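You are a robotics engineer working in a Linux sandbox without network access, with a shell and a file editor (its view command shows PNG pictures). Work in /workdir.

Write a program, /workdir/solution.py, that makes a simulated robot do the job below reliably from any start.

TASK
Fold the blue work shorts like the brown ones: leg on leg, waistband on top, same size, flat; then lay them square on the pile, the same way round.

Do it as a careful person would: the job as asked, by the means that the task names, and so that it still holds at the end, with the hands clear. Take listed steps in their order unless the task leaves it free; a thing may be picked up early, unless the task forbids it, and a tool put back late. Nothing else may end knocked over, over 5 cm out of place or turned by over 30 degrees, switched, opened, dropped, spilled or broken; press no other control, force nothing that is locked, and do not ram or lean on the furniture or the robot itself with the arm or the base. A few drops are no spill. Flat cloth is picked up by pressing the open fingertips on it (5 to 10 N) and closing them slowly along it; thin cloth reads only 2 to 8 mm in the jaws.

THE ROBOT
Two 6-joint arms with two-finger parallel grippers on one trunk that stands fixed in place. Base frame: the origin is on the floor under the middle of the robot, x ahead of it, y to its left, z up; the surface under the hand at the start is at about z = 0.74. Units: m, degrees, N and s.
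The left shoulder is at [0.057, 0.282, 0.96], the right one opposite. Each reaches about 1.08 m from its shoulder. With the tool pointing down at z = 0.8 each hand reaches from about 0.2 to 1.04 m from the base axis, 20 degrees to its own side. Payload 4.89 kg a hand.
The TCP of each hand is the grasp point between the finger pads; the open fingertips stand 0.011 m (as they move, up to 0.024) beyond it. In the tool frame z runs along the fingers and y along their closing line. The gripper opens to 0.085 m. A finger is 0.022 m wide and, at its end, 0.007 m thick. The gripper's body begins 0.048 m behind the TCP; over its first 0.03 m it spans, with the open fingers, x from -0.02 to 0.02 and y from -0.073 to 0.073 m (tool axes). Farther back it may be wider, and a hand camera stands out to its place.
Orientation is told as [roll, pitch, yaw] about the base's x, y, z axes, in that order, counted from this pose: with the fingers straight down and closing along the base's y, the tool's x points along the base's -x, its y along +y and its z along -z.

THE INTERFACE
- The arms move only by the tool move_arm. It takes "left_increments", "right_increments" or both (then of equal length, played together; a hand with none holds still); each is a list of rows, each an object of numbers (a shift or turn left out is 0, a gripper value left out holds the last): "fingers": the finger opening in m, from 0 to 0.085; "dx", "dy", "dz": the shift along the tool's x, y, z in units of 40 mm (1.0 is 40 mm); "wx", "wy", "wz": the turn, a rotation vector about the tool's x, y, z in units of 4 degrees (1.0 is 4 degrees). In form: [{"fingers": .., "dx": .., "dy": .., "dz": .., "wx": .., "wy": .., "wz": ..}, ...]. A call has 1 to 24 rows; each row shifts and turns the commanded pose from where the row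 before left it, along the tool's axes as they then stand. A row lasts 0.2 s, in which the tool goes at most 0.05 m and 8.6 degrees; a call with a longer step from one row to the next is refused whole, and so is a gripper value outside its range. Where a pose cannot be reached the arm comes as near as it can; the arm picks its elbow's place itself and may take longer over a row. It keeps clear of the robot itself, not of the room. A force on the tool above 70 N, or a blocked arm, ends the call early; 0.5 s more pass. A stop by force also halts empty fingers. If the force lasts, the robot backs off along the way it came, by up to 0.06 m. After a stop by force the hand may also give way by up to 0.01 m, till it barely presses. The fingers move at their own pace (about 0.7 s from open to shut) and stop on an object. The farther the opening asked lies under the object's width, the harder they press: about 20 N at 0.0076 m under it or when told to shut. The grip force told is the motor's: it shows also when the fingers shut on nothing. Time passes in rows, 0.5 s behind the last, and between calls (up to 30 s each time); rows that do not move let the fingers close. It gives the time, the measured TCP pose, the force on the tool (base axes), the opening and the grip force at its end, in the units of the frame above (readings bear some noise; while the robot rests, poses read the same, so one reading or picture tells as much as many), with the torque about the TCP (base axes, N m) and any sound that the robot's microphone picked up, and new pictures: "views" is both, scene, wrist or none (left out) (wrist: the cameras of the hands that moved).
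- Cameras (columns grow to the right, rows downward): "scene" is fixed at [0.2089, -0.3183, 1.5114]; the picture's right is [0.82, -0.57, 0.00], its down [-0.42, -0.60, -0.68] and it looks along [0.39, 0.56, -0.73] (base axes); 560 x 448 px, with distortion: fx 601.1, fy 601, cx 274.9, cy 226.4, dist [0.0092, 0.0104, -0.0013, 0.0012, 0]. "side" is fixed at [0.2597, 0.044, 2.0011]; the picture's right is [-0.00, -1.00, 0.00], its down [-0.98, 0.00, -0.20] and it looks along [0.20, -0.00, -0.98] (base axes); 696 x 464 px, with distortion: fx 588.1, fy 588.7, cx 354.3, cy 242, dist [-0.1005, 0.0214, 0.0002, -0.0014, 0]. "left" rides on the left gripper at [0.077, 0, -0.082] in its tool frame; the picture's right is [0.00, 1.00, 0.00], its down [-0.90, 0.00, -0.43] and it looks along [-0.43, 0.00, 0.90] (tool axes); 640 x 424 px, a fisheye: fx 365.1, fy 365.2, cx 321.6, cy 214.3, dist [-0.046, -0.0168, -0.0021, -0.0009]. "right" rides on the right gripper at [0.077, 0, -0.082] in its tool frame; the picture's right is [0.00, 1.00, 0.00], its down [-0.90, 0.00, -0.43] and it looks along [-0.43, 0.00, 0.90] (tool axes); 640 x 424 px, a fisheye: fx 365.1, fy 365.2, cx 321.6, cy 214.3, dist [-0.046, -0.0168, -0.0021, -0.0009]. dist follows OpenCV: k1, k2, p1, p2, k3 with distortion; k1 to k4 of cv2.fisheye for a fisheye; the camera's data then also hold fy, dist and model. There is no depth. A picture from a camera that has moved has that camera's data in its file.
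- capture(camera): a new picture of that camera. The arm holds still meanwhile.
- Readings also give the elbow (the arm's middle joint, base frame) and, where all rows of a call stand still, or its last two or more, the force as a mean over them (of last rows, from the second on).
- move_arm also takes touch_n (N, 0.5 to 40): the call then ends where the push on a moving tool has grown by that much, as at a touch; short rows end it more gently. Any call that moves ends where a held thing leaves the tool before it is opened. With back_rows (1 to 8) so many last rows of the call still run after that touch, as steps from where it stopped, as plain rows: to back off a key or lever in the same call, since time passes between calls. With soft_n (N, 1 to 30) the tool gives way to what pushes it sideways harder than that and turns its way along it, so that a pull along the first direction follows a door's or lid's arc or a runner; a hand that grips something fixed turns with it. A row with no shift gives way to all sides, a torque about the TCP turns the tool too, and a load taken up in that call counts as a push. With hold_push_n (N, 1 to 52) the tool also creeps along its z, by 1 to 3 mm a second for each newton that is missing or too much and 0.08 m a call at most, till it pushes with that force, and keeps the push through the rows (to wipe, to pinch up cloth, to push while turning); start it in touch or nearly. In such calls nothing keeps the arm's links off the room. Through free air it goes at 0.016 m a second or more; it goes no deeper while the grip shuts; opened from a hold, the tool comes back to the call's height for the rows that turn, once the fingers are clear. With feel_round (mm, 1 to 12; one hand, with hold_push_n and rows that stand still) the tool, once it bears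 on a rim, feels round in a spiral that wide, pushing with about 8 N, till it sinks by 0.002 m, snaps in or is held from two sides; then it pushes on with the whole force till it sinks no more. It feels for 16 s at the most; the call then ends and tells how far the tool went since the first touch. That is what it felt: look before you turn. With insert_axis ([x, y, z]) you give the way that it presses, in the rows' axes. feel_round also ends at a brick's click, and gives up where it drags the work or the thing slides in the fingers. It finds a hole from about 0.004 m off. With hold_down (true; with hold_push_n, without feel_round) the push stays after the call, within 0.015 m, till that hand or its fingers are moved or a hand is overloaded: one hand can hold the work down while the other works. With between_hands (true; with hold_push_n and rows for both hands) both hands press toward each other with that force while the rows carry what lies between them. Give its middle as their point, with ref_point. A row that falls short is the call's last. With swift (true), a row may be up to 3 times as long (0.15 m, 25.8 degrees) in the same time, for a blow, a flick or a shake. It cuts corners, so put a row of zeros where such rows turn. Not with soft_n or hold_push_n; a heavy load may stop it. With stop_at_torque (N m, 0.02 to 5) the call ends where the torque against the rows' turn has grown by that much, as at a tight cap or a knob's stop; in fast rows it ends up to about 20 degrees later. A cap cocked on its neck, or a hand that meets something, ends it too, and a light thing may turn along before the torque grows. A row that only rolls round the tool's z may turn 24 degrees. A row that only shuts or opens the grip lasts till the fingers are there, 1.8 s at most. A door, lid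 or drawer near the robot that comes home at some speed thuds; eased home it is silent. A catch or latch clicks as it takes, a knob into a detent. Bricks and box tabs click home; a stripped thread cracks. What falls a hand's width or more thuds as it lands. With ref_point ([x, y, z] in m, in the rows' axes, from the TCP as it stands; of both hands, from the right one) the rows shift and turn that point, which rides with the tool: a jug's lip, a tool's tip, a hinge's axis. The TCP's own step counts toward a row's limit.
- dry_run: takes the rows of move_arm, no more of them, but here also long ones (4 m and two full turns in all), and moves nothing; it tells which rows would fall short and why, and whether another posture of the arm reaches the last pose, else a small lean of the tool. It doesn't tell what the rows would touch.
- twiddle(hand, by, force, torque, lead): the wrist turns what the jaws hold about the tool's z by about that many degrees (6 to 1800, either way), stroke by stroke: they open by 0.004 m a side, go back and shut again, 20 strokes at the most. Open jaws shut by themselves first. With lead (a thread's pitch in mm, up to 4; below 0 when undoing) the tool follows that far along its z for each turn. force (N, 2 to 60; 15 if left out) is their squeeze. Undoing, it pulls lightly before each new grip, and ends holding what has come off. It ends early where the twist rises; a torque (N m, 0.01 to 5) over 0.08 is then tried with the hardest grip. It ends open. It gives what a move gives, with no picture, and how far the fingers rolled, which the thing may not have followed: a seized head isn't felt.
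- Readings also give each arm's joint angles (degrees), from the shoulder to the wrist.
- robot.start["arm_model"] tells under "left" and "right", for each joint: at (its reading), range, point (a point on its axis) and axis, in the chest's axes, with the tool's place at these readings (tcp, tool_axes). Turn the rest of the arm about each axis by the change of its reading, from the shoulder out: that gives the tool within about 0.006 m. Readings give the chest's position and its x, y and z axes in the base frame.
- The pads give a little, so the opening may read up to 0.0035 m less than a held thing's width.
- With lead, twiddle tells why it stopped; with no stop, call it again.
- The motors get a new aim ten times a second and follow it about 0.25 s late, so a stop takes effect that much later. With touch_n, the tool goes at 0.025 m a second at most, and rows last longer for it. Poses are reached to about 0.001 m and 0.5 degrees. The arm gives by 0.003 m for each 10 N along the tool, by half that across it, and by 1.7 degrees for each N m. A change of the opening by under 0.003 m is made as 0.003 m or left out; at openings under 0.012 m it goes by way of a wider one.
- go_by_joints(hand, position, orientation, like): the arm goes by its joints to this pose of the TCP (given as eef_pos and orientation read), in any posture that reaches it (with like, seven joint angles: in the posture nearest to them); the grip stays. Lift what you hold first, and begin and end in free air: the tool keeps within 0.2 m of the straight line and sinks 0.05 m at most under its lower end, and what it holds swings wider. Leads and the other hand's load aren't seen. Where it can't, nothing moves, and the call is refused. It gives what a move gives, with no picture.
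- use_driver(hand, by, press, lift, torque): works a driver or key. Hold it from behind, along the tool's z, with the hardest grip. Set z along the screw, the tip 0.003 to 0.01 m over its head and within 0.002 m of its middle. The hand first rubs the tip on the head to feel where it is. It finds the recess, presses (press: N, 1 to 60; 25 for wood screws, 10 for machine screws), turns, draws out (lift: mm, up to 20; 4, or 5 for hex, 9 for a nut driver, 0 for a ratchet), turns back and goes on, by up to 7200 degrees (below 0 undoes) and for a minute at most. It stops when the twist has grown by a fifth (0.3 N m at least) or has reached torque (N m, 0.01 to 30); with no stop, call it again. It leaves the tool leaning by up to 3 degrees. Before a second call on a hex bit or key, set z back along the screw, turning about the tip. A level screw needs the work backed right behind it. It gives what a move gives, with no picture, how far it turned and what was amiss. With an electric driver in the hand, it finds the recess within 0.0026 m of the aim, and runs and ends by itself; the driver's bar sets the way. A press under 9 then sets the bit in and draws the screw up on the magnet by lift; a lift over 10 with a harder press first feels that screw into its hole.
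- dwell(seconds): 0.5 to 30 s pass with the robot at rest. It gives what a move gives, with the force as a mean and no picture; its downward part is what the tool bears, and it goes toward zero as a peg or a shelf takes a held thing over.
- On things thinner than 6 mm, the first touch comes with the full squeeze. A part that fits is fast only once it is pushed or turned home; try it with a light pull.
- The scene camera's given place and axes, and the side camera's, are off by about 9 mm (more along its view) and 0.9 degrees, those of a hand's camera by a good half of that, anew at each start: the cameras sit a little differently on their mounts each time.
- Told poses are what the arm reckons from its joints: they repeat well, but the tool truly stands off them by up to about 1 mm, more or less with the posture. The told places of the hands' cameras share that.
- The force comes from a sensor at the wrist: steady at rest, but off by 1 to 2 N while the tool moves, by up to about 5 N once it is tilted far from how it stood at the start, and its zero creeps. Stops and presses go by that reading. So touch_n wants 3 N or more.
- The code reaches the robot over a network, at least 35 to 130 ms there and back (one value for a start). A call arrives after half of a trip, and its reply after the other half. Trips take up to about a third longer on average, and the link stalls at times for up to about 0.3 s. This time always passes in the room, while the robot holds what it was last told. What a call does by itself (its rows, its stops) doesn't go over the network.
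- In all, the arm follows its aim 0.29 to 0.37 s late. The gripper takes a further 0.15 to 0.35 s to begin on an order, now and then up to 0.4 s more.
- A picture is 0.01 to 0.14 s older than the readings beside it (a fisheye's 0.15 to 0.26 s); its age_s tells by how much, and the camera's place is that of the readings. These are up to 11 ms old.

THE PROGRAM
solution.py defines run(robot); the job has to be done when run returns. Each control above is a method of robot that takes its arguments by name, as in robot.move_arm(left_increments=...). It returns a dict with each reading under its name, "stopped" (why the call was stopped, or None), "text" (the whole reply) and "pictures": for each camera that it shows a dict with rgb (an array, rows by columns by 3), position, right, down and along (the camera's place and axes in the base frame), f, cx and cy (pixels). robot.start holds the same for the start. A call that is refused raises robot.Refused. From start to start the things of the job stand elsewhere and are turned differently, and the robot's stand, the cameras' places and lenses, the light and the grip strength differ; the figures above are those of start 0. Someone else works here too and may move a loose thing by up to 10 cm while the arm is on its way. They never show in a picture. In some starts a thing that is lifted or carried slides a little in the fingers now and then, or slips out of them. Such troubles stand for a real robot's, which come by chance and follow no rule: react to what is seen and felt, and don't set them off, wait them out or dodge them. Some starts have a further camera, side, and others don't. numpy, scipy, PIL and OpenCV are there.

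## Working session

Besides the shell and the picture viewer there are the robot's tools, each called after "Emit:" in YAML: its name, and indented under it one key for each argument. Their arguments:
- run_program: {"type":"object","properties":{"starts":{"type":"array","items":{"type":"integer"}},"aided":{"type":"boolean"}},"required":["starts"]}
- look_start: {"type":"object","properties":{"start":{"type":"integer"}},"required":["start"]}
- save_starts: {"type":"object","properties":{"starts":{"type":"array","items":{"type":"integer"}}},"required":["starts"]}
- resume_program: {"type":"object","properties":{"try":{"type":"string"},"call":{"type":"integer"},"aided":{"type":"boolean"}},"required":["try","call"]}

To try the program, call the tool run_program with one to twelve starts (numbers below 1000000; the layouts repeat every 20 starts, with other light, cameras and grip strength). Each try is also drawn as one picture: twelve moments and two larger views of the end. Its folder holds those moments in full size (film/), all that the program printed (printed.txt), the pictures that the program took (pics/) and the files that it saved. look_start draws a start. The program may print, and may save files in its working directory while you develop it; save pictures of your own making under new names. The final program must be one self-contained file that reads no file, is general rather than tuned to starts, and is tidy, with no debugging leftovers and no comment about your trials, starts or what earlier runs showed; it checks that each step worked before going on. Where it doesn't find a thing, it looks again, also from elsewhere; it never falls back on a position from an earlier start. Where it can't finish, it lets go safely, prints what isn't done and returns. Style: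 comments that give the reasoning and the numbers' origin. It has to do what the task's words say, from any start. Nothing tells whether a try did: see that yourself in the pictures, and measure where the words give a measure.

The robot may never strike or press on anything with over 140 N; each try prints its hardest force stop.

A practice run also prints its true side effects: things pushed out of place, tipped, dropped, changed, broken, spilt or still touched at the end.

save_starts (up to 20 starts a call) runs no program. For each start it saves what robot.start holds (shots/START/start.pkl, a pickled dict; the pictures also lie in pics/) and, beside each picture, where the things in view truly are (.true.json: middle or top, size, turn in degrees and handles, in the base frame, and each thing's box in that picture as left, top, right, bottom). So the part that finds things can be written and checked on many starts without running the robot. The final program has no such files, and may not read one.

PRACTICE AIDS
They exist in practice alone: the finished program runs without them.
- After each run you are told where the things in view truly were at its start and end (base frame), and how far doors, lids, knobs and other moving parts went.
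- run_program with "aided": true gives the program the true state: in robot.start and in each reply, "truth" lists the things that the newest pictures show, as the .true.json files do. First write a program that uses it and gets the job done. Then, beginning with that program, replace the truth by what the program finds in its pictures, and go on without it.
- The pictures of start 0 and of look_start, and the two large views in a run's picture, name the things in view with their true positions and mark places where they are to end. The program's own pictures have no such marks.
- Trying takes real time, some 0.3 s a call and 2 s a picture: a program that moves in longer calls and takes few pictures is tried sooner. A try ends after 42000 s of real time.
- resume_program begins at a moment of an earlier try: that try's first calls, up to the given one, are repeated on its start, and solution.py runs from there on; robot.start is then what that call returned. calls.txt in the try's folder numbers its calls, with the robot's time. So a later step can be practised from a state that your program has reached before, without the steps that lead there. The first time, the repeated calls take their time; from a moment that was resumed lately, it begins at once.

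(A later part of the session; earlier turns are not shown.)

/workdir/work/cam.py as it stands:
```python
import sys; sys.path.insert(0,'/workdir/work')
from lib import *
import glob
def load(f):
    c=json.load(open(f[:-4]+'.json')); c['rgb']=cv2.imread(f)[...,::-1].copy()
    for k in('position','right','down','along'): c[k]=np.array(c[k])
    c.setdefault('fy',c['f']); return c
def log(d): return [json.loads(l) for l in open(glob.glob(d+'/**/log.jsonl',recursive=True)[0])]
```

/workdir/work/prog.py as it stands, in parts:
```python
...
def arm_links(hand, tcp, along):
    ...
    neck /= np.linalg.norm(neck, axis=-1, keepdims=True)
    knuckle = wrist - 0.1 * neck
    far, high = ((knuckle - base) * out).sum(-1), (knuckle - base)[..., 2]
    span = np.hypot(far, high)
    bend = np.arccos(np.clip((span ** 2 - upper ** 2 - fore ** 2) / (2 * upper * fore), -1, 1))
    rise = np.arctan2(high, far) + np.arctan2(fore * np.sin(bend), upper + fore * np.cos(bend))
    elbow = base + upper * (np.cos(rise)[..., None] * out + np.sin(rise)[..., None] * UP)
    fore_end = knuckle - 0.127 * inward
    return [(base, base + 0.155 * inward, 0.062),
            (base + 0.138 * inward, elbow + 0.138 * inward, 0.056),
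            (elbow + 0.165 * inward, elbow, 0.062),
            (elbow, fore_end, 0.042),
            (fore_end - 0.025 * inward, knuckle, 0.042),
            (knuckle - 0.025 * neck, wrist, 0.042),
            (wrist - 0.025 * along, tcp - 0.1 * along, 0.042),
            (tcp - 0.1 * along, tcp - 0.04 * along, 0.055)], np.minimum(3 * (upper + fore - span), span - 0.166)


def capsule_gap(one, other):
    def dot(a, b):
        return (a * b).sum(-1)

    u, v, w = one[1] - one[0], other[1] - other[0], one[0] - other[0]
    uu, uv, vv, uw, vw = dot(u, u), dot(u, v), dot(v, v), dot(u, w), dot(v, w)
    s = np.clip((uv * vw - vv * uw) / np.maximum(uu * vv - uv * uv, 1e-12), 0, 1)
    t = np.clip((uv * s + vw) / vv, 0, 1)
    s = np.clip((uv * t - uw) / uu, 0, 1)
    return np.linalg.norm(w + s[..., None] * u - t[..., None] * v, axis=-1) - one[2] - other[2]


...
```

```bash
cd /workdir && sed -n '345,$p' solution.py
```

```text
# ---------------------------------------------------------------- moving

class Arms:
    def __init__(self, robot):
        self.robot, self.now = robot, robot.start
        self.trail = []  # the poses of both hands since they took hold

    def pose(self, hand):
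        axes = turn("xyz", self.now[hand + "_orientation"]) @ DOWN
        return np.array(self.now[hand + "_eef_pos"], float), axes

    def toe(self, hand):
        tcp, axes = self.pose(hand)
        return tcp + toe_offset(axes, self.gap(hand))

    def gap(self, hand):
        return self.now[hand + "_finger_gap"]

    def holds(self, hand):
        """Pinched cloth reads from 2 mm for one ply to 12 mm for both legs."""
        return 0.6 * PLY < self.gap(hand) < 0.02

    def send(self, rows, **options):
        self.now = self.robot.move_arm(**{h + "_increments": r for h, r in rows.items()}, **options)

    @staticmethod
    def row(shift, twist=(0, 0, 0), fingers=None):
        """A row from a shift in m and a turn in degrees, both in the tool's axes."""
        values = [*np.divide(shift, 0.04), *np.divide(twist, 4.0)]
        row = dict(zip(("dx", "dy", "dz", "wx", "wy", "wz"), map(float, values)))
        return row if fingers is None else {**row, "fingers": float(fingers)}

    def follow(self, paths, fingers=None, step=0.045, twist=8.0, **options):
        """Takes each hand through its poses, in step with the other. True if they arrived."""
        last = {hand: self.pose(hand) for hand in paths}
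        rows = {hand: [] for hand in paths}
        for goals in zip(*paths.values()):
            legs = {h: (p - last[h][0], Rotation.from_matrix([last[h][1], axes]))
                    for h, (p, axes) in zip(paths, goals)}
            count = max(math.ceil(max(np.linalg.norm(shift) / step,
                                      math.degrees((ends[0].inv() * ends[1]).magnitude()) / twist, 1))
                        for shift, ends in legs.values())
            for hand, (shift, ends) in legs.items():
                steps = Slerp([0, count], ends)(range(count + 1))
                for i in range(count):
                    back = steps[i].inv()
                    spin = (back * steps[i + 1]).as_rotvec(degrees=True)
                    rows[hand].append(self.row(back.apply(shift / count), spin, fingers))
            last = dict(zip(paths, goals))
        total = len(rows[hand])
        for part in np.array_split(range(total), math.ceil(total / 24)):
            self.send({hand: [rows[hand][i] for i in part] for hand in rows}, **options)
            if self.now["stopped"]:
                return False
        # A call that runs out of room ends early without a stop, so compare with the goal.
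        return all(np.linalg.norm(self.pose(hand)[0] - last[hand][0]) < 0.012 for hand in paths)

    def go(self, goals, **options):
        """A straight move that has to arrive; it is taken up again once after an early end."""
        for _ in range(2):
            if self.follow({hand: [goal] for hand, goal in goals.items()}, **options):
                return
        raise Trouble("a hand did not get where it was sent")

    def pinch(self, grips, opening, force, least, slide=(0, 0, 0)):
        """Presses the open fingertips on the cloth and shuts them along it, while the tool slides.

        grips gives each hand's toe and axes; each has to end with at least so thick a hold.
        """
        self.go({h: toe_at(p + 0.003 * UP, axes, opening) for h, (p, axes) in grips.items()},
                fingers=opening, step=0.03)
        widths = np.linspace(opening, 0.004, round(opening / 0.008) + 1)
        rows = {}
        for hand, (_, axes) in grips.items():
            rows[hand] = [{}] * 5  # a second for the push to build up
            for before, width in zip(widths, widths[1:]):
                # The fingers grow longer as they shut; the push control takes up the rest.
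                back = 0.7 * (finger_reach(width) - finger_reach(before))
                shift = axes.T @ slide / (len(widths) - 1) - [0, 0, back]
                rows[hand].append(self.row(shift, fingers=width))
            rows[hand].append({"fingers": 0.0})
        self.send(rows, hold_push_n=force)
        if self.now["stopped"] or any(self.gap(hand) > 0.016 for hand in HANDS):
            self.send({hand: [{"fingers": 0.0}] * 3 for hand in HANDS}, hold_push_n=force / 2)
        self.trail = [[self.pose(hand) for hand in HANDS]]
        if not all(self.holds(hand) and self.gap(hand) > least for hand in HANDS):
            raise Mishap("the fingers did not catch every layer")

    def carry(self, paths, **options):
        """Follows the paths with the cloth in both hands, and notes the way for put_back."""
        arrived = self.follow(paths, **options)
        ways = list(zip(*(paths[hand] for hand in HANDS)))
        left, right = (self.pose(hand)[0] for hand in HANDS)
        away = [np.linalg.norm(a[0] - left) + np.linalg.norm(b[0] - right) for a, b in ways]
        self.trail += ways if arrived else ways[:int(np.argmin(away))]
        if not all(self.holds(hand) for hand in HANDS):
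            raise Mishap("the shorts slipped out of a hand")
        if not arrived:
            raise Mishap("the arms were stopped on the way")

    def put_back(self):
        """Takes what is still held back the way it came, and lets go of it there."""
        if not self.trail:
            return
        for _ in range(2):  # a call ends early where the other hand loses its hold too
            ways = [[(tcp + LEG * UP, axes) for tcp, axes in way] for way in zip(*self.trail[::-1])]
            if self.follow(dict(zip(HANDS, ways)), step=0.03):
                break
            self.trail = self.trail[:1]
        self.release()

    def back_off(self):
        """Leaves both hands empty and clear of the cloth, whatever they were doing."""
        self.put_back()
        self.follow({h: [(self.pose(h)[0] + 0.05 * UP, self.pose(h)[1])] for h in HANDS})

    def release(self, opening=0.05):
        """Opens, rising by as much as a leaning hand's lower finger sinks, and lifts clear."""
        self.trail, paths = [], {}
        for hand in HANDS:
            tcp, axes = self.pose(hand)
            paths[hand] = [(tcp + UP * abs(axes[2, 1]) * opening / 2, axes)] * 4
        self.follow(paths, fingers=opening)
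        self.follow({hand: [withdrawn(*path[0])] for hand, path in paths.items()}, step=0.02)


# ---------------------------------------------------------------- the job

class Job:
    # The left camera's long side lies across the table. The right hand looks with the spin
    # that it has for the second fold, and always from the same height, so that its errors
    # cancel between shorts and pile.
    VIEW = {"left": attitude(ahead=-4), "right": attitude(left=12, spin=-90)}
    REST = (np.array([0.45, 0.33, 1.05]), DOWN)  # the left hand, out of the right one's way
    ASIDE = (np.array([0.48, -0.38, 1.1]), DOWN)  # the right hand, out of the left one's view

    def __init__(self, robot):
        self.arms, self.cameras, self.table = Arms(robot), {}, TABLE
        self.flat = self.pile = None  # the outlines of the open shorts and of the pile
        self.confirmed = False        # whether the last two looks at the open shorts agree
        self.view = None              # tint and brightness in the last look
        self.stage = "find the shorts and the pile"

    # -- looking

    def look(self, hand, centre, spread):
        """Two pictures from 0.48 m up, each of a strip 0.34 m wide, to either side of a centre."""
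        self.arms.go({"right": self.ASIDE} if hand == "left" else {"left": self.REST})
        axes = self.VIEW[hand]
        across = np.array([1.0, 0, 0]) if hand == "left" else np.array([0, 1.0, 0])
        camera = axes @ [0.077, 0, -0.082] + (across * 0.07 if hand == "left" else 0)
        spots = [np.append(centre, TABLE + 0.48) + across * s * spread - camera for s in (-1, 1)]
        pictures = []
        for spot in sorted(spots, key=lambda p: np.linalg.norm(p - self.arms.pose(hand)[0])):
            # The rows of rest let the fingers open and make up for the picture's age.
            self.arms.follow({hand: [(spot, axes)] * 3}, fingers=OPEN, views="wrist")
            pictures.append(self.arms.now["pictures"][hand])
        if hand not in self.cameras:
            self.cameras[hand] = Camera(pictures[0])
        return pictures

    def find(self, hand, centre, spread, height, pick, what):
        """The patch that pick takes; looks again over it if it is cut off, else round about."""
        others = [np.add(centre, step) for step in ((0.1, 0), (-0.08, 0), (0, 0.15), (0, -0.15))]
        for _ in range(6):
            pictures = self.look(hand, centre, spread)
            tint, light = self.view = self.cameras[hand].top_view(pictures, self.table + height)
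            mask = pick(tint, light)
            if mask is not None and not cut_off(mask, tint):
                return mask
            if mask is None and not others:
                break
            centre = others.pop(0) if mask is None else GRID[mask].mean(0)
            spread = min(spread + 0.03, 0.16)
        raise Trouble("could not see " + what)

    def find_blue(self, hand, centre, spread, height):
        return self.find(hand, centre, spread, height,
                         lambda tint, _: next(iter(patches(tint > BLUE)), None), "the blue shorts")

    def see_flat(self, near):
        """The open shorts; the gap between the legs tells the hem from the waistband."""
        mask = self.find_blue("left", near.centre, 0.16, LEG)
        shorts = Outline(mask).facing(lambda o, u, v: (u < -0.3 * o.length) & (abs(v) < 0.02))
        if self.flat:
            if shorts.area < 0.85 * self.flat.area:
                raise Trouble("the shorts no longer lie open")
            self.confirmed = (mask != near.mask).sum() < 0.02 * mask.sum()
        return shorts

    def see_half(self, near):
        mask = self.find_blue("right", near.centre, 0.08, 2 * LEG)
        half = Outline.like(mask, self.flat.own[self.flat.own[:, 1] < 0], near.yaw)
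        half.check_size(self.flat.length, self.flat.width / 2, "leg on leg they measure")
        return half

    def see_packet(self, near, height=0.0):
        mask = self.find_blue("right", near.centre, 0.08, height + PACKET)
        packet = Outline.like(mask, self.pile.own, near.yaw)
        packet.check_size(self.pile.length + 0.01, self.pile.width, "folded they measure")
        return packet

    def see_laid(self, near):
        return self.see_packet(near, PILE_HEIGHT)

    def see_pile(self, near, spread=0.08):
        """The pile's top, a third of the open shorts in area; its empty corner is right of the waistband."""
        def pick(tint, light):
            found = [m for m in patches(tint < BROWN) if m.sum() * CELL ** 2 < self.flat.area / 2]
            if not found:
                return None
            brown = min(found, key=lambda m: (cut_off(m, tint), np.linalg.norm(GRID[m].mean(0) - near.centre)))
            # The sides of the pile and the rim of the lower pair are in shade.
            return next(iter(patches(brown & (light > 0.8 * np.nanmedian(light[brown])))), brown)

        mask = self.find("right", near.centre, spread, PILE_HEIGHT, pick, "the pile")
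        return Outline(mask).facing(lambda o, u, v: (u > o.length / 2 - 0.05) & (v < 0.08 - o.width / 2))

    def lies_square(self, laid):
        """Whether the packet, as just seen, has its four edges on the pile's, and the pile is still under it."""
        edges = extent(self.pile.own) + [[0, PILE_SHIFT - PILE_RIM / 2], [0, PILE_SHIFT + PILE_RIM / 2]]
        off = abs(extent(self.pile.locate(laid.points)) - edges).max()
        # Brown is a third darker than the table. Beside the slanting seam 3 cm of it may show.
        tint, light = self.view
        brown = (tint < BROWN) & (light < 0.8 * np.nanmedian(light[abs(tint) < -BROWN / 2]))
        brown = cv2.morphologyEx(brown.astype(np.uint8), cv2.MORPH_OPEN, disc(0.008))
        _, labels = cv2.connectedComponents(brown | grown(laid.mask, 0.006))
        bare = (labels == labels[laid.mask][0]) & ~grown(laid.mask, 0.04)
        return off < TOLERANCE and not bare.any()

    def edge_error(self, hand, shorts, u):
        """By how much the left edge lies farther out than thought, in the hand's last picture."""
        picture = self.arms.now["pictures"][hand]
        flat, raised = (self.cameras[hand].top_view([picture], self.table + z)[0] for z in (LEG, PACKET))
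        edge = shorts.point(u, shorts.sides(u)[1], 0)[:2]
        near = ~np.isnan(flat + raised) & (np.linalg.norm(GRID - edge, axis=-1) < 0.07)
        # The waistband's ends stand up, so the outline may fit at either height. The cameras'
        # errors explain unlike patches up to 2.5 cm wide, and two looks that agree settle it.
        unlike = near & ((flat > BLUE) != shorts.mask) & ((raised > BLUE) != shorts.mask)
        if not grown(~unlike, 0.012).all() and not self.confirmed:
            raise Mishap("the shorts do not lie where they were seen")
        along = shorts.locate(GRID)[..., 0]
        strip = near & (abs(along - u) < 0.01)
        if not strip.any():
            return 0.0
        more = (flat[strip] > BLUE).sum() - shorts.mask[strip].sum()
        return float(more * CELL ** 2 / (np.ptp(along[strip]) + CELL))

    # -- leg on leg

    def arc(self, shorts, starts, leans, sway, steps):
        """Toe paths from the left side to the mirrored places on the right.

        leans gives each hand's lean ahead at the start and at the end; on the way the left
        hand sways sideways, so that its wrist passes under the right elbow.

        The arch is 0.65 as high as the leg is wide and rather pointed: a circle would
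        pull the lower leg along, a flat path would crease the upper one.
        """
        paths = {}
        for hand in HANDS:
            u, v = starts[hand]
            paths[hand] = []
            for t in np.linspace(0, 1, steps + 1):
                s = t / 2 + (1 - math.cos(math.pi * t)) / 4  # eased at both ends
                c = 1 - 2 * s
                z = 0.65 * v * max(1 - abs(c) ** 1.3, 0) ** (1 / 1.3) + LEG + PACKET * s
                axes = attitude(shorts.yaw, np.interp(s, (0, 1), leans[hand]),
                                sway * (1 - c * c) if hand == "left" else 0)
                paths[hand].append(toe_at(shorts.point(u, v * c + EDGE_SHORT * s, self.table + z), axes))
        return paths

    def plan_legs(self, shorts):
        """Where and how to grip: the left hand near the hem, the right one near the waistband."""
        def starts(lower):
            us = {"left": FROM_HEM - shorts.length / 2, "right": shorts.length / 2 - FROM_WAIST - lower}
            return {h: (u, shorts.sides(u)[1] - EDGE_INSET - EDGE_OPENING) for h, u in us.items()}

        options = {lower: starts(lower) for lower in (0.0, 0.025, 0.05)}

        def path_of(lower, sway, left, right):
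            paths = self.arc(shorts, options[lower], {"left": left, "right": right}, sway, 6)
            for hand, path in paths.items():  # with the look and the pinch before, and the strokes after
                (first, down), (last, up) = path[0], path[-1]
                path += [(first + shorts.axes @ [0, 0.02, 0] - back * down[:, 2], down) for back in (0, 0.075)]
                on = FROM_WAIST + lower - STROKE_WAIST if hand == "right" else 0.0
                path += [(last + shorts.axes @ [u, -0.075, z], up) for u in (0, on) for z in (0, 0.025)]
            return paths

        def cost_of(lower, sway, *leans):
            return 3000 * lower + abs(sway) / 5 + sum(abs(a) + abs(b) + 2 * abs(a - b) for a, b in leans) / 10

        lefts = [(a, a + change) for a in (-25, -15, -5, 5) for change in (0, 15, 25)]
        rights = [(a, a + change) for a in (0, 10, 20, 30, 40) for change in (-20, 0, 20)]
        lower, sway, left, right = best_choice(
            list(itertools.product(options, (0, -25), lefts, rights)), path_of, cost_of)
        return {hand: options[lower][hand][0] for hand in HANDS}, {"left": left, "right": right}, sway

    def stroke_end(self, shorts, u, half_span):
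        """How far right the toe may go at u: just past the edge, but short of the pile."""
        own = shorts.locate(self.pile.points)
        beside = own[abs(own[:, 0] - u) < 0.03, 1]
        return max(shorts.sides(u)[0] - half_span, beside.max(initial=-np.inf) + half_span + 0.012)

    def unroll(self, shorts):
        """Lets go and goes on outward with loose fingers, which unrolls the gathered strip."""
        loose, paths = 0.03, {}
        for hand in HANDS:
            u, v = shorts.locate(self.arms.toe(hand))
            end, low = min(self.stroke_end(shorts, u, loose / 2 + FINGER_THICKNESS), v), STROKE_HEIGHT[hand]
            way = [(v, LEG + PACKET)] + [(max(v - 0.012, end), low)] * 2 + [(end, low), (end, 0.045)]
            axes = self.arms.pose(hand)[1]
            paths[hand] = [toe_at(shorts.point(u, w, self.table + z), axes, loose) for w, z in way]
        self.arms.trail = []
        self.arms.follow(paths, fingers=loose, step=0.012)

    def stroke(self, shorts, us, axes):
        """Shut fingers smooth the outer 0.1 m of the upper leg, which lays a turned-back edge flat."""
        paths = {}
        for hand, u in us.items():
            start, end = shorts.sides(u)[0] + 0.1, self.stroke_end(shorts, u, FINGER_THICKNESS)
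            way = [(start, 0.045), (start, STROKE_HEIGHT[hand]), (end, STROKE_HEIGHT[hand]), (end, 0.045)]
            paths[hand] = [toe_at(shorts.point(u, v, self.table + z), axes[hand]) for v, z in way]
        if self.arms.follow({hand: path[:1] * 3 for hand, path in paths.items()}, fingers=0.0):
            self.arms.follow({hand: path[1:] for hand, path in paths.items()}, step=0.02)

    def fold_legs(self, shorts, harder):
        """Lays the left leg on the right one."""
        arms = self.arms
        us, leans, sway = self.plan_legs(shorts)
        grips, errors = {}, []
        for hand in HANDS:  # the left one first, as the right arm crosses in front of it
            axes = attitude(shorts.yaw, leans[hand][0])
            spot = shorts.point(us[hand], shorts.sides(us[hand])[1] - EDGE_INSET - EDGE_OPENING / 2, self.table)
            tcp, _ = toe_at(spot - 0.075 * axes[:, 2], axes, EDGE_OPENING)
            if not arms.follow({hand: [(tcp + 0.05 * UP, axes)] + [(tcp, axes)] * 3},
                               fingers=EDGE_OPENING, views="wrist"):
                raise Mishap("a hand did not get to the side seam")
            errors.append(self.edge_error(hand, shorts, us[hand]))
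            grips[hand] = spot + shorts.axes @ [0, errors[-1], LEG], axes
        # The tool follows the closing, so that the inner finger keeps the leg in place.
        slide = shorts.axes @ [0, -(EDGE_OPENING - 2 * LEG) / 2, 0]
        arms.pinch(grips, EDGE_OPENING, EDGE_FORCE + harder, 1.5 * PLY, slide)
        self.table = min(arms.toe(hand)[2] for hand in HANDS) - PLY  # a leg is pressed to half
        shorts.centre += shorts.axes[:2, 1] * np.mean(errors)

        paths = self.arc(shorts, {hand: shorts.locate(arms.toe(hand)) for hand in HANDS}, leans, sway, 22)
        arms.carry({hand: path[1:] for hand, path in paths.items()}, step=0.048)
        self.unroll(shorts)
        self.stroke(shorts, {**us, "right": shorts.length / 2 - STROKE_WAIST},
                    {hand: path[-1][1] for hand, path in paths.items()})
        # The left wrist gets out from under the right elbow the way that it came.
        arms.follow({hand: path[17:10:-2] for hand, path in paths.items()})
        arms.go({"left": self.REST})
        self.stroke(shorts, {"right": 0.0}, {"right": attitude(shorts.yaw)})
        return self.see_half(Frame(shorts.point(0, -shorts.width / 4, 0)[:2], shorts.yaw))

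    # -- lifting by the cross fold and laying down

    @staticmethod
    def across_axes(hand, yaw, ahead=0.0):
        """Jaws closing along u, with the wrists leaning apart."""
        return attitude(yaw, ahead, -WRIST_LEAN if hand == "left" else WRIST_LEAN, spin=-90)

    def pinch_across(self, cloth, spots, height, ahead, opening, force, slide=(0, 0, 0)):
        grips = {hand: (cloth.point(*spots[hand], self.table + height), self.across_axes(hand, cloth.yaw, ahead))
                 for hand in HANDS}
        for hand in ("right", "left"):  # the right one first, as it has looked from between them
            self.arms.go({hand: toe_at(grips[hand][0] + 0.06 * UP, grips[hand][1], opening)}, fingers=opening)
        self.arms.pinch(grips, opening, force, 1.3 * LEG, slide)  # more than one leg gives

    def drape(self, place, top, hold, hang):
        """Plans the way from where the waistband touches down to where the hands have let go.

        hold gives each toe's (u, v) on the laid packet, hang the cloth below the toes.
        """
        def path_of(start, first, last):
            paths = {}
            for hand, (u, v) in hold.items():
                high, low = top + hang, top + PACKET + LEG
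                way = [(start, high + 0.04, first)]
                way += [(start + (u - start) * t, high + (low - high) * t, first + (last - first) * t)
                        for t in np.linspace(0, 1, 5)]
                paths[hand] = [toe_at(place.point(w, v, z), self.across_axes(hand, place.yaw, ahead))
                               for w, z, ahead in way]
                paths[hand].append(withdrawn(*paths[hand][-1]))
            return paths

        # Starting a little beyond the far edge, the packet is drawn taut at the end.
        # Fingers that lean ahead by 15 to 20 degrees point along the cloth and kink it less.
        ideal = hold["left"][0] + hang + 0.01
        choices = list(itertools.product(ideal - np.arange(0, 0.07, 0.02), range(0, 61, 10), range(-40, 31, 5)))
        return path_of(*best_choice(choices, path_of, lambda start, first, last: (
            2000 * (ideal - start) + abs(first - 20) / 5 + abs(last - 15) / 2)))

    def lay(self, cloth, place, height, length, hang):
        """Lifts the pinched cloth and drapes it as a packet of this length round the middle of a place."""
        arms = self.arms
        slack = {"left": -0.001, "right": 0.001}  # so that the hands never pull against each other
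        hold = {h: (length / 2 - hang, cloth.locate(arms.toe(h))[1] + slack[h]) for h in HANDS}
        paths = self.drape(place, self.table + height, hold, hang)
        # Rising toward the waistband, the cloth peels off the table instead of being dragged.
        lifted = {}
        for hand in HANDS:
            tcp, _ = arms.pose(hand)
            rise = paths[hand][0][0][2] - tcp[2]
            lifted[hand] = [(tcp + cloth.axes @ [0.1, 0, rise], self.across_axes(hand, cloth.yaw, 10))]
        arms.carry(lifted, step=0.03)
        arms.carry({hand: path[:1] for hand, path in paths.items()}, step=0.03, twist=4)
        arms.carry({hand: path[1:-1] for hand, path in paths.items()}, step=0.025)
        arms.release()

    def spot(self):
        """A place on the table for the packet: easy for both arms, and 0.06 m farther from the pile."""
        return Frame((0.56, self.flat.point(0, 0.06 - self.flat.width / 4, 0)[1]), self.flat.yaw)

    def fold_under(self, half, harder):
        """Lifts the shorts a pile length below the waistband and sets them down with the legs beneath."""
        end = max(half.length, self.flat.length) / 2
        u = end - self.pile.length - LONGER
        vs = {"left": half.width / 2 - 0.05, "right": half.sides(u)[0] + 0.043}
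        # The packet is as wide as the hem reaches out, and a fold that is askew by an angle
        # swings the legs by twice as much.
        skew = np.clip((self.pile.width + WIDER - half.width) / (2 * (end + u)), 0, 0.05)
        self.pinch_across(half, {h: (u + skew * v, v) for h, v in vs.items()}, 3 * LEG, 0,
                          FOLD_OPENING, FOLD_FORCE + harder)
        hang = end - u - (FOLD_OPENING - 3 * LEG) / 2
        self.lay(half, self.spot(), 0.0, self.pile.length, hang)
        return self.see_packet(self.spot())

    def move_packet(self, packet, lies, place, height, harder=0.0):
        """Takes the packet by its fold from one height to a place at another."""
        ahead = 14  # lowers the near finger by the packet's thickness, down to the table
        u = ROLL_DEPTH - packet.length / 2
        vs = {"left": packet.width / 2 - 0.055, "right": packet.sides(u)[0] + 0.043}
        middle = lies + PACKET + LEG - ROLL_OPENING / 2 * math.sin(math.radians(ahead))
        # The far finger stays where it is, and the near one scoops up the fold.
        slide = packet.axes @ turn("y", -ahead) @ [(ROLL_OPENING - 3 * LEG) / 2, 0, 0]
        self.pinch_across(packet, {h: (u - ROLL_OPENING / 2, v) for h, v in vs.items()}, middle, ahead,
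                          ROLL_OPENING, ROLL_FORCE + harder, slide)
        self.lay(packet, place, height, packet.length, packet.length - ROLL_DEPTH + 2 * LEG)

    def stack(self, packet, harder):
        """Looks where the pile is now, and lays the packet on it."""
        pile = self.pile = self.see_pile(self.pile)
        place = Frame(pile.point(0, PILE_SHIFT, 0)[:2], pile.yaw + PILE_TURN)
        self.move_packet(packet, 0.0, place, PILE_HEIGHT, harder)
        return self.see_laid(place)

    def unstack(self, laid, harder):
        self.move_packet(laid, PILE_HEIGHT, self.spot(), 0.0, harder)
        return self.see_packet(self.spot())

    def press_fold(self, laid):
        """Presses straight down on the roll at four places; a stroke would drag the top layer."""
        opening = 0.03  # two fingertips share each press
        u = FINGER_WIDTH - laid.length / 2
        right, left = laid.sides(u)
        top = self.table + PILE_HEIGHT

        def path_of(ahead):
            axes = attitude(self.pile.yaw, ahead)
            path = [toe_at(laid.point(u, v, top + z), axes, opening)
                    for v in np.linspace(left - opening, right + opening, 4)
                    for z in (3.5 * PACKET, PACKET / 2)]  # clear of the open roll, and the layers squeezed
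            return {"left": [self.REST] * len(path), "right": path}

        # Near its shoulder, the arm needs the wrist to lean away from it.
        path = path_of(*best_choice([(-10,), (-20,), (-30,)], path_of, abs))["right"]
        for above, pressed in zip(path[::2], path[1::2]):
            self.arms.go({"right": above}, fingers=opening)
            self.arms.follow({"right": [pressed] * 2}, step=0.005, touch_n=PRESS_FORCE)
            self.arms.go({"right": above})
        return self.see_laid(laid)

    # -- the whole job

    def insist(self, stage, step, see, cloth):
        """Does a step; after a mishap it looks anew and repeats the step with a firmer pinch."""
        self.stage = stage
        for harder in (0.0, 2.0, 4.0, 6.0):
            try:
                return step(cloth, harder)
            except Mishap as mishap:
                print(f"Trying again to {stage}: {mishap}.")
                self.arms.back_off()
                cloth = see(cloth)
        raise Trouble("four tries went wrong")

    def run(self):
        # The first looks cover the table before the left arm and before the right one.
        self.flat = self.see_flat(Frame((0.54, 0.08), 0))
        self.pile = self.see_pile(Frame((0.48, -0.46), 0), 0.13)
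        half = self.insist("lay leg on leg", self.fold_legs, self.see_flat, self.flat)
        packet = self.insist("fold the legs under the waist", self.fold_under, self.see_half, half)
        for again in (True, True, False):
            laid = self.insist("lay them on the pile", self.stack, self.see_packet, packet)
            if self.lies_square(laid) or not again:
                break
            print("The shorts lie off the pile's edges; laying them again.")
            packet = self.insist("take them off the pile", self.unstack, self.see_laid, laid)

        self.stage = "leave them flat and square on the pile"
        laid = self.press_fold(laid)  # its look leaves both hands high above the table
        length, width = self.pile.length + LONGER, self.pile.width + PILE_RIM
        sizes = f"{laid.length:.3f} x {laid.width:.3f} m on a pile of {length:.3f} x {width:.3f} m"
        if max(abs(laid.length - length), abs(laid.width - width)) > TOLERANCE:
            raise Trouble("they measure " + sizes)
        if not self.lies_square(laid):
            raise Trouble("they lie off its edges")
        print(f"Done: {sizes}.")


def run(robot):
    job = Job(robot)
    try:
        job.run()
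    except (Trouble, robot.Refused) as trouble:
        print(f"Not done: could not {job.stage} ({trouble}).")
        job.arms.back_off()
```

```bash
cd /workdir && cat work/final.sh && awk 'length>110{print FILENAME": "FNR": "length}' solution.py && grep -n "ROLL_FORCE =\|PRESS_FORCE =\|span - 0.166\|brown = min(found" work/prog.py && grep -c DBG work/prog.py && ls runs | tail -20
```

```text
cd /workdir; grep -v '#DBG' work/prog.py | python3 -c "import sys; open('solution.py','w').write(sys.stdin.read().rstrip()+'\n')"
solution.py: 137: 112
solution.py: 558: 111
solution.py: 566: 113
solution.py: 631: 111
solution.py: 680: 112
solution.py: 712: 113
solution.py: 738: 112
59:ROLL_FORCE = 12.0     # as for the cross fold, less the part that the table bears
62:PRESS_FORCE = 12.0    # closes the roll; the cloth springs back no less from a harder press
137:            (tcp - 0.1 * along, tcp - 0.04 * along, 0.055)], np.minimum(3 * (upper + fore - span), span - 0.166)
564:            brown = min(found, key=lambda m: (cut_off(m, tint), np.linalg.norm(GRID[m].mean(0) - near.centre)))
20
013_start205
013_start206
013_start207
013_start208
013_start209
013_start215
013_start216
013_start219
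017_start300
017_start301
017_start302
017_start303
017_start305
017_start306
017_start307
017_start308
017_start310
017_start311
017_start312
017_start313
```

```bash
cd /workdir && cp work/prog.py work/prog_before_tidy.py && python3 - <<'E'
p='work/prog.py'
s=open(p).read()
old=s[s.index("    return [(base, base + 0.155 * inward, 0.062),"):s.index("def capsule_gap")]
new='''    capsules = [(base, base + 0.155 * inward, 0.062),
                (base + 0.138 * inward, elbow + 0.138 * inward, 0.056),
                (elbow + 0.165 * inward, elbow, 0.062),
                (elbow, fore_end, 0.042),
                (fore_end - 0.025 * inward, knuckle, 0.042),
                (knuckle - 0.025 * neck, wrist, 0.042),
                (wrist - 0.025 * along, tcp - 0.1 * along, 0.042),
                (tcp - 0.1 * along, tcp - 0.04 * along, 0.055)]
    return capsules, np.minimum(3 * (upper + fore - span), span - 0.166)


'''
s=s.replace(old,new)
s=s.replace("ROLL_FORCE = 12.0     # as for the cross fold, less the part that the table bears","ROLL_FORCE = 12.0     # about as for the cross fold, since the same layers have to be gathered")
s=s.replace("PRESS_FORCE = 12.0    # closes the roll; the cloth springs back no less from a harder press","PRESS_FORCE = 12.0    # enough to close the roll; more would only dent the pile")
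open(p,'w').write(s)
E
sh work/final.sh; python3 -m pyflakes solution.py 2>&1 | head; python3 work/fake.py 0 4 9 2>&1 | tail -20
```

```text
python3.13: No module named pyflakes
Done: 0.286 x 0.319 m on a pile of 0.289 x 0.328 m.
0 calls 64 sim 149 cpu 5 room [(0.062, 15), (0.069, 16), (0.074, 46), (0.074, 54)] pile [ 0.454 -0.467  7.   ] end (array([ 0.459, -0.473]), 5.8)
Done: 0.288 x 0.320 m on a pile of 0.289 x 0.328 m.
4 calls 64 sim 150 cpu 4 room [(0.057, 45), (0.057, 46), (0.061, 44), (0.063, 15)] pile [ 0.394 -0.526 -6.   ] end (array([ 0.401, -0.534]), -7.0)
Done: 0.282 x 0.317 m on a pile of 0.288 x 0.330 m.
9 calls 64 sim 149 cpu 5 room [(0.052, 15), (0.053, 16), (0.055, 13), (0.062, 14)] pile [ 0.475 -0.475  7.   ] end (array([ 0.483, -0.483]), 5.8)
```

Emit:
run_program:
  starts: [403,410,411,412,413,414,417,418,400,401,409,416]

```text
start 403: the program ran to its end; ended at 170 s after 64 calls; force stops 0; side effects: none; picture: runs/018_start403/film.png
truly, at the start (base frame, m): blue work shorts middle [0.538, 0.13, 0.743], its own corners (two of the hem, then the upper outer ends) [[0.3, -0.187, 0.746], [0.3, 0.447, 0.746], [0.78, 0.329, 0.746], [0.779, -0.065, 0.75]], the middle of its top edge [0.78, 0.13, 0.743], 100% lying open; folded brown shorts middle [0.489, -0.42, 0.764], turned -96.0 degrees; folded brown shorts middle [0.495, -0.415, 0.748], turned -99.0 degrees
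truly, at the end (base frame, m): blue work shorts middle [0.48, -0.402, 0.781], its own corners (two of the hem, then the upper outer ends) [[0.533, -0.588, 0.775], [0.494, -0.569, 0.773], [0.616, -0.48, 0.799], [0.619, -0.472, 0.779]], the middle of its top edge [0.643, -0.294, 0.789], 31% lying open; folded brown shorts middle [0.489, -0.42, 0.764], turned -96.0 degrees; folded brown shorts middle [0.495, -0.415, 0.748], turned -99.0 degrees
Done: 0.282 x 0.307 m on a pile of 0.277 x 0.318 m.

start 410: the program ran to its end; ended at 167 s after 64 calls; force stops 0; side effects: none; picture: runs/018_start410/film.png
truly, at the start (base frame, m): blue work shorts middle [0.588, 0.08, 0.743], its own corners (two of the hem, then the upper outer ends) [[0.35, -0.237, 0.746], [0.35, 0.397, 0.746], [0.83, 0.279, 0.746], [0.829, -0.115, 0.75]], the middle of its top edge [0.83, 0.08, 0.743], 100% lying open; folded brown shorts middle [0.569, -0.447, 0.764], turned -96.0 degrees; folded brown shorts middle [0.575, -0.442, 0.748], turned -98.0 degrees
truly, at the end (base frame, m): blue work shorts middle [0.56, -0.425, 0.781], its own corners (two of the hem, then the upper outer ends) [[0.617, -0.605, 0.765], [0.584, -0.613, 0.768], [0.705, -0.489, 0.804], [0.703, -0.49, 0.78]], the middle of its top edge [0.722, -0.307, 0.787], 31% lying open; folded brown shorts middle [0.569, -0.447, 0.764], turned -96.0 degrees; folded brown shorts middle [0.575, -0.442, 0.748], turned -98.0 degrees
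Done: 0.281 x 0.315 m on a pile of 0.275 x 0.316 m.

start 411: the program ran to its end; ended at 177 s after 64 calls; force stops 0; side effects: none; picture: runs/018_start411/film.png
truly, at the start (base frame, m): blue work shorts middle [0.488, 0.13, 0.743], its own corners (two of the hem, then the upper outer ends) [[0.25, -0.187, 0.746], [0.25, 0.447, 0.746], [0.73, 0.329, 0.746], [0.729, -0.065, 0.75]], the middle of its top edge [0.73, 0.13, 0.743], 100% lying open; folded brown shorts middle [0.396, -0.38, 0.764], turned -98.0 degrees; folded brown shorts middle [0.402, -0.375, 0.748], turned -100.0 degrees
truly, at the end (base frame, m): blue work shorts middle [0.384, -0.358, 0.781], its own corners (two of the hem, then the upper outer ends) [[0.42, -0.557, 0.768], [0.408, -0.536, 0.773], [0.528, -0.431, 0.801], [0.526, -0.434, 0.779]], the middle of its top edge [0.552, -0.249, 0.782], 32% lying open; folded brown shorts middle [0.396, -0.38, 0.764], turned -98.0 degrees; folded brown shorts middle [0.402, -0.375, 0.748], turned -100.0 degrees
Done: 0.281 x 0.321 m on a pile of 0.277 x 0.315 m.

start 412: the program ran to its end; ended at 173 s after 64 calls; force stops 0; side effects: none; picture: runs/018_start412/film.png
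truly, at the start (base frame, m): blue work shorts middle [0.538, 0.08, 0.743], its own corners (two of the hem, then the upper outer ends) [[0.3, -0.237, 0.746], [0.3, 0.397, 0.746], [0.78, 0.279, 0.746], [0.779, -0.115, 0.75]], the middle of its top edge [0.78, 0.08, 0.743], 100% lying open; folded brown shorts middle [0.543, -0.44, 0.764], turned -70.0 degrees; folded brown shorts middle [0.546, -0.432, 0.748], turned -72.0 degrees
truly, at the end (base frame, m): blue work shorts middle [0.526, -0.429, 0.781], its own corners (two of the hem, then the upper outer ends) [[0.659, -0.574, 0.765], [0.633, -0.582, 0.767], [0.684, -0.426, 0.794], [0.686, -0.432, 0.78]], the middle of its top edge [0.62, -0.253, 0.782], 31% lying open; folded brown shorts middle [0.543, -0.44, 0.764], turned -70.0 degrees; folded brown shorts middle [0.546, -0.432, 0.748], turned -72.0 degrees
Done: 0.281 x 0.314 m on a pile of 0.277 x 0.318 m.

start 413: the program ran to its end; ended at 170 s after 64 calls; force stops 0; side effects: none; picture: runs/018_start413/film.png
truly, at the start (base frame, m): blue work shorts middle [0.538, 0.03, 0.743], its own corners (two of the hem, then the upper outer ends) [[0.3, -0.287, 0.746], [0.3, 0.347, 0.746], [0.78, 0.229, 0.746], [0.779, -0.165, 0.75]], the middle of its top edge [0.78, 0.03, 0.743], 100% lying open; folded brown shorts middle [0.509, -0.503, 0.764], turned -97.0 degrees; folded brown shorts middle [0.515, -0.498, 0.748], turned -99.0 degrees
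truly, at the end (base frame, m): blue work shorts middle [0.498, -0.487, 0.781], its own corners (two of the hem, then the upper outer ends) [[0.55, -0.671, 0.777], [0.521, -0.638, 0.773], [0.634, -0.56, 0.806], [0.647, -0.553, 0.778]], the middle of its top edge [0.664, -0.38, 0.791], 31% lying open; folded brown shorts middle [0.509, -0.503, 0.764], turned -97.0 degrees; folded brown shorts middle [0.515, -0.498, 0.748], turned -99.0 degrees
Done: 0.288 x 0.311 m on a pile of 0.283 x 0.320 m.

start 414: the program ran to its end; ended at 169 s after 65 calls; force stops 0; side effects: none; picture: runs/018_start414/film.png
truly, at the start (base frame, m): blue work shorts middle [0.488, 0.03, 0.743], its own corners (two of the hem, then the upper outer ends) [[0.25, -0.287, 0.746], [0.25, 0.347, 0.746], [0.73, 0.229, 0.746], [0.729, -0.165, 0.75]], the middle of its top edge [0.73, 0.03, 0.743], 100% lying open
truly, at the end (base frame, m): blue work shorts middle [0.425, -0.518, 0.781], its own corners (two of the hem, then the upper outer ends) [[0.548, -0.661, 0.776], [0.525, -0.665, 0.773], [0.59, -0.518, 0.8], [0.584, -0.5, 0.777]], the middle of its top edge [0.52, -0.344, 0.791], 32% lying open; folded brown shorts middle [0.454, -0.527, 0.764], turned -69.0 degrees; folded brown shorts middle [0.457, -0.519, 0.748], turned -72.0 degrees
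Done: 0.280 x 0.313 m on a pile of 0.272 x 0.313 m.

start 417: the program ran to its end; ended at 174 s after 64 calls; force stops 0; side effects: none; picture: runs/018_start417/film.png
truly, at the start (base frame, m): blue work shorts middle [0.538, 0.03, 0.743], its own corners (two of the hem, then the upper outer ends) [[0.3, -0.287, 0.746], [0.3, 0.347, 0.746], [0.78, 0.229, 0.746], [0.779, -0.165, 0.75]], the middle of its top edge [0.78, 0.03, 0.743], 100% lying open; folded brown shorts middle [0.557, -0.496, 0.764], turned -116.0 degrees; folded brown shorts middle [0.565, -0.492, 0.748], turned -118.0 degrees
truly, at the end (base frame, m): blue work shorts middle [0.554, -0.469, 0.781], its own corners (two of the hem, then the upper outer ends) [[0.547, -0.666, 0.77], [0.514, -0.644, 0.775], [0.667, -0.58, 0.801], [0.669, -0.584, 0.779]], the middle of its top edge [0.75, -0.416, 0.788], 32% lying open; folded brown shorts middle [0.557, -0.496, 0.764], turned -116.0 degrees; folded brown shorts middle [0.565, -0.492, 0.748], turned -118.0 degrees
Done: 0.288 x 0.312 m on a pile of 0.277 x 0.317 m.

start 418: the program ran to its end; ended at 172 s after 64 calls; force stops 0; side effects: none; picture: runs/018_start418/film.png
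truly, at the start (base frame, m): blue work shorts middle [0.488, 0.13, 0.743], its own corners (two of the hem, then the upper outer ends) [[0.25, -0.187, 0.746], [0.25, 0.447, 0.746], [0.73, 0.329, 0.746], [0.729, -0.065, 0.75]], the middle of its top edge [0.73, 0.13, 0.743], 100% lying open
truly, at the end (base frame, m): blue work shorts middle [0.415, -0.355, 0.781], its own corners (two of the hem, then the upper outer ends) [[0.471, -0.548, 0.78], [0.468, -0.537, 0.773], [0.555, -0.417, 0.801], [0.562, -0.413, 0.779]], the middle of its top edge [0.568, -0.233, 0.787], 30% lying open; folded brown shorts middle [0.425, -0.378, 0.764], turned -96.0 degrees; folded brown shorts middle [0.431, -0.373, 0.748], turned -98.0 degrees
Done: 0.269 x 0.317 m on a pile of 0.272 x 0.314 m.

start 400: the program ran to its end; ended at 175 s after 64 calls; force stops 0; side effects: none; picture: runs/018_start400/film.png
truly, at the start (base frame, m): blue work shorts middle [0.488, 0.03, 0.743], its own corners (two of the hem, then the upper outer ends) [[0.25, -0.287, 0.746], [0.25, 0.347, 0.746], [0.73, 0.229, 0.746], [0.729, -0.165, 0.75]], the middle of its top edge [0.73, 0.03, 0.743], 100% lying open; folded brown shorts middle [0.454, -0.467, 0.764], turned -83.0 degrees; folded brown shorts middle [0.459, -0.46, 0.748], turned -85.0 degrees
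truly, at the end (base frame, m): blue work shorts middle [0.433, -0.447, 0.781], its own corners (two of the hem, then the upper outer ends) [[0.533, -0.617, 0.772], [0.505, -0.622, 0.773], [0.595, -0.464, 0.804], [0.593, -0.469, 0.78]], the middle of its top edge [0.56, -0.287, 0.785], 32% lying open; folded brown shorts middle [0.454, -0.467, 0.764], turned -83.0 degrees; folded brown shorts middle [0.459, -0.46, 0.748], turned -85.0 degrees
Done: 0.286 x 0.319 m on a pile of 0.278 x 0.317 m.

start 401: the program ran to its end; ended at 174 s after 64 calls; force stops 0; side effects: none; picture: runs/018_start401/film.png
truly, at the start (base frame, m): blue work shorts middle [0.538, 0.03, 0.743], its own corners (two of the hem, then the upper outer ends) [[0.3, -0.287, 0.746], [0.3, 0.347, 0.746], [0.78, 0.229, 0.746], [0.779, -0.165, 0.75]], the middle of its top edge [0.78, 0.03, 0.743], 100% lying open; folded brown shorts middle [0.462, -0.52, 0.764], turned -69.0 degrees; folded brown shorts middle [0.466, -0.512, 0.748], turned -72.0 degrees
truly, at the end (base frame, m): blue work shorts middle [0.437, -0.507, 0.781], its own corners (two of the hem, then the upper outer ends) [[0.57, -0.657, 0.773], [0.524, -0.644, 0.773], [0.6, -0.487, 0.799], [0.598, -0.498, 0.78]], the middle of its top edge [0.522, -0.327, 0.778], 32% lying open; folded brown shorts middle [0.462, -0.52, 0.764], turned -69.0 degrees; folded brown shorts middle [0.466, -0.512, 0.748], turned -72.0 degrees
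Done: 0.283 x 0.320 m on a pile of 0.275 x 0.318 m.

start 409: the program ran to its end; ended at 172 s after 64 calls; force stops 0; side effects: none; picture: runs/018_start409/film.png
truly, at the start (base frame, m): blue work shorts middle [0.588, 0.03, 0.743], its own corners (two of the hem, then the upper outer ends) [[0.35, -0.287, 0.746], [0.35, 0.347, 0.746], [0.83, 0.229, 0.746], [0.829, -0.165, 0.75]], the middle of its top edge [0.83, 0.03, 0.743], 100% lying open; folded brown shorts middle [0.475, -0.475, 0.764], turned -83.0 degrees; folded brown shorts middle [0.48, -0.468, 0.748], turned -86.0 degrees
truly, at the end (base frame, m): blue work shorts middle [0.466, -0.451, 0.781], its own corners (two of the hem, then the upper outer ends) [[0.567, -0.632, 0.77], [0.549, -0.626, 0.772], [0.612, -0.483, 0.799], [0.611, -0.491, 0.78]], the middle of its top edge [0.588, -0.301, 0.781], 31% lying open; folded brown shorts middle [0.475, -0.475, 0.764], turned -83.0 degrees; folded brown shorts middle [0.48, -0.468, 0.748], turned -86.0 degrees
Done: 0.269 x 0.324 m on a pile of 0.272 x 0.314 m.

start 416: the program ran to its end; ended at 172 s after 64 calls; force stops 0; side effects: none; picture: runs/018_start416/film.png
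truly, at the start (base frame, m): blue work shorts middle [0.588, 0.08, 0.743], its own corners (two of the hem, then the upper outer ends) [[0.35, -0.237, 0.746], [0.35, 0.397, 0.746], [0.83, 0.279, 0.746], [0.829, -0.115, 0.75]], the middle of its top edge [0.83, 0.08, 0.743], 100% lying open; folded brown shorts middle [0.502, -0.443, 0.764], turned -84.0 degrees; folded brown shorts middle [0.507, -0.437, 0.748], turned -87.0 degrees
truly, at the end (base frame, m): blue work shorts middle [0.487, -0.43, 0.781], its own corners (two of the hem, then the upper outer ends) [[0.581, -0.603, 0.766], [0.557, -0.598, 0.773], [0.643, -0.461, 0.796], [0.64, -0.476, 0.781]], the middle of its top edge [0.621, -0.284, 0.779], 31% lying open; folded brown shorts middle [0.502, -0.443, 0.764], turned -84.0 degrees; folded brown shorts middle [0.507, -0.437, 0.748], turned -87.0 degrees
Done: 0.276 x 0.309 m on a pile of 0.276 x 0.316 m.
```

```bash
cd /workdir && python3 work/tops.py work/t.png end runs/018_* 2>&1 | tail -20; python3 work/chk6.py runs/018_* 2>&1 | tail -40; ls runs/018_start403 runs/018_start403/film; cat runs/018_*/printed.txt
```

```text
400 flat [482] pile [271 306 270 304] err [-5 2] 0.0 half [486 317] pkt [287 314] 1.8 laid [285 319] [-7 -6 8 11] end [285 318] [-10 -5  8 11] 2.2
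401 flat [482] pile [268 306 268 305] err [-3 -3] -0.8 half [483 312] pkt [284 319] 2.2 laid [282 320] [ -8 -11  6  5] end [283 319] [ -8 -11  6  4] 0.8
403 flat [480] pile [270 309 270 306] err [-3 -3] -0.5 half [487 317] pkt [284 311] 3.2 laid [282 306] [-6 -8 8 -8] end [281 306] [-5 -8 8 -7] -0.5
409 flat [483] pile [265 306 265 302] err [3 8] -0.2 half [480 308] pkt [272 320] 5.5 laid [269 324] [ 4 -12  3  5] end [269 324] [ 3 -12  3  6] 1.2
410 flat [484] pile [269 307 267 304] err [-2 8] 0.0 half [480 315] pkt [286 316] 4.0 laid [280 315] [ -3 -10  7  2] end [280 315] [-4 -9 7 2] 0.8
411 flat [480] pile [268 307 269 303] err [0 3] -1.2 half [482 314] pkt [282 323] 1.2 laid [280 321] [ -6 -16  7  0] end [280 320] [ -6 -16  7  1] -1.5
412 flat [482] pile [271 308 270 306] err [0 2] -0.2 half [490 320] pkt [285 315] 1.5 laid [280 314] [ -4 -12  8 -4] end [281 314] [ -4 -12  7 -2] -0.2
413 flat [482] pile [276 307 276 308] err [ 0 11] -0.5 half [495 322] pkt [292 307] 1.8 laid [289 311] [-5 -9 9 -6] end [288 311] [-5 -8 9 -6] -0.5
414 flat [482] pile [268 302 265 301] err [-8 1] -0.5 half [473 313] pkt [285 312] 2.2 laid [280 313] [-14 -8  2  2] end [280 313] [-15 -8  1  2] -1.0
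416 flat [483] pile [268 307 268 304] err [-3 -1] -1.2 half [484 310] pkt [279 306] 1.0 laid [275 309] [ -1 -11  6 -6] end [275 309] [ -1 -11  5 -6] 0.2
417 flat [476] pile [273 307 269 305] err [ 0 10] 0.5 half [484 308] pkt [284 322] 4.0 laid [286 310] [-10 -4  9  0] end [288 311] [-9 -5 10 1] 0.0
418 flat [478] pile [264 307 265 302] err [0 6] -0.2 half [479 310] pkt [271 319] 2.2 laid [268 317] [ 1 -11  2  5] end [269 317] [ 1 -11  2  6] 2.0
runs/018_start403:
calls.txt
film
film.png
pics
printed.txt
solution.py

runs/018_start403/film:
00_0s.png
01_10s.png
02_24s.png
03_43s.png
04_56s.png
05_69s.png
06_85s.png
07_98s.png
08_111s.png
09_136s.png
10_152s.png
11_170s.png
Done: 0.286 x 0.319 m on a pile of 0.278 x 0.317 m.
Done: 0.283 x 0.320 m on a pile of 0.275 x 0.318 m.
Done: 0.282 x 0.307 m on a pile of 0.277 x 0.318 m.
Done: 0.269 x 0.324 m on a pile of 0.272 x 0.314 m.
Done: 0.281 x 0.315 m on a pile of 0.275 x 0.316 m.
Done: 0.281 x 0.321 m on a pile of 0.277 x 0.315 m.
Done: 0.281 x 0.314 m on a pile of 0.277 x 0.318 m.
Done: 0.288 x 0.311 m on a pile of 0.283 x 0.320 m.
Done: 0.280 x 0.313 m on a pile of 0.272 x 0.313 m.
Done: 0.276 x 0.309 m on a pile of 0.276 x 0.316 m.
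Done: 0.288 x 0.312 m on a pile of 0.277 x 0.317 m.
Done: 0.269 x 0.317 m on a pile of 0.272 x 0.314 m.
```

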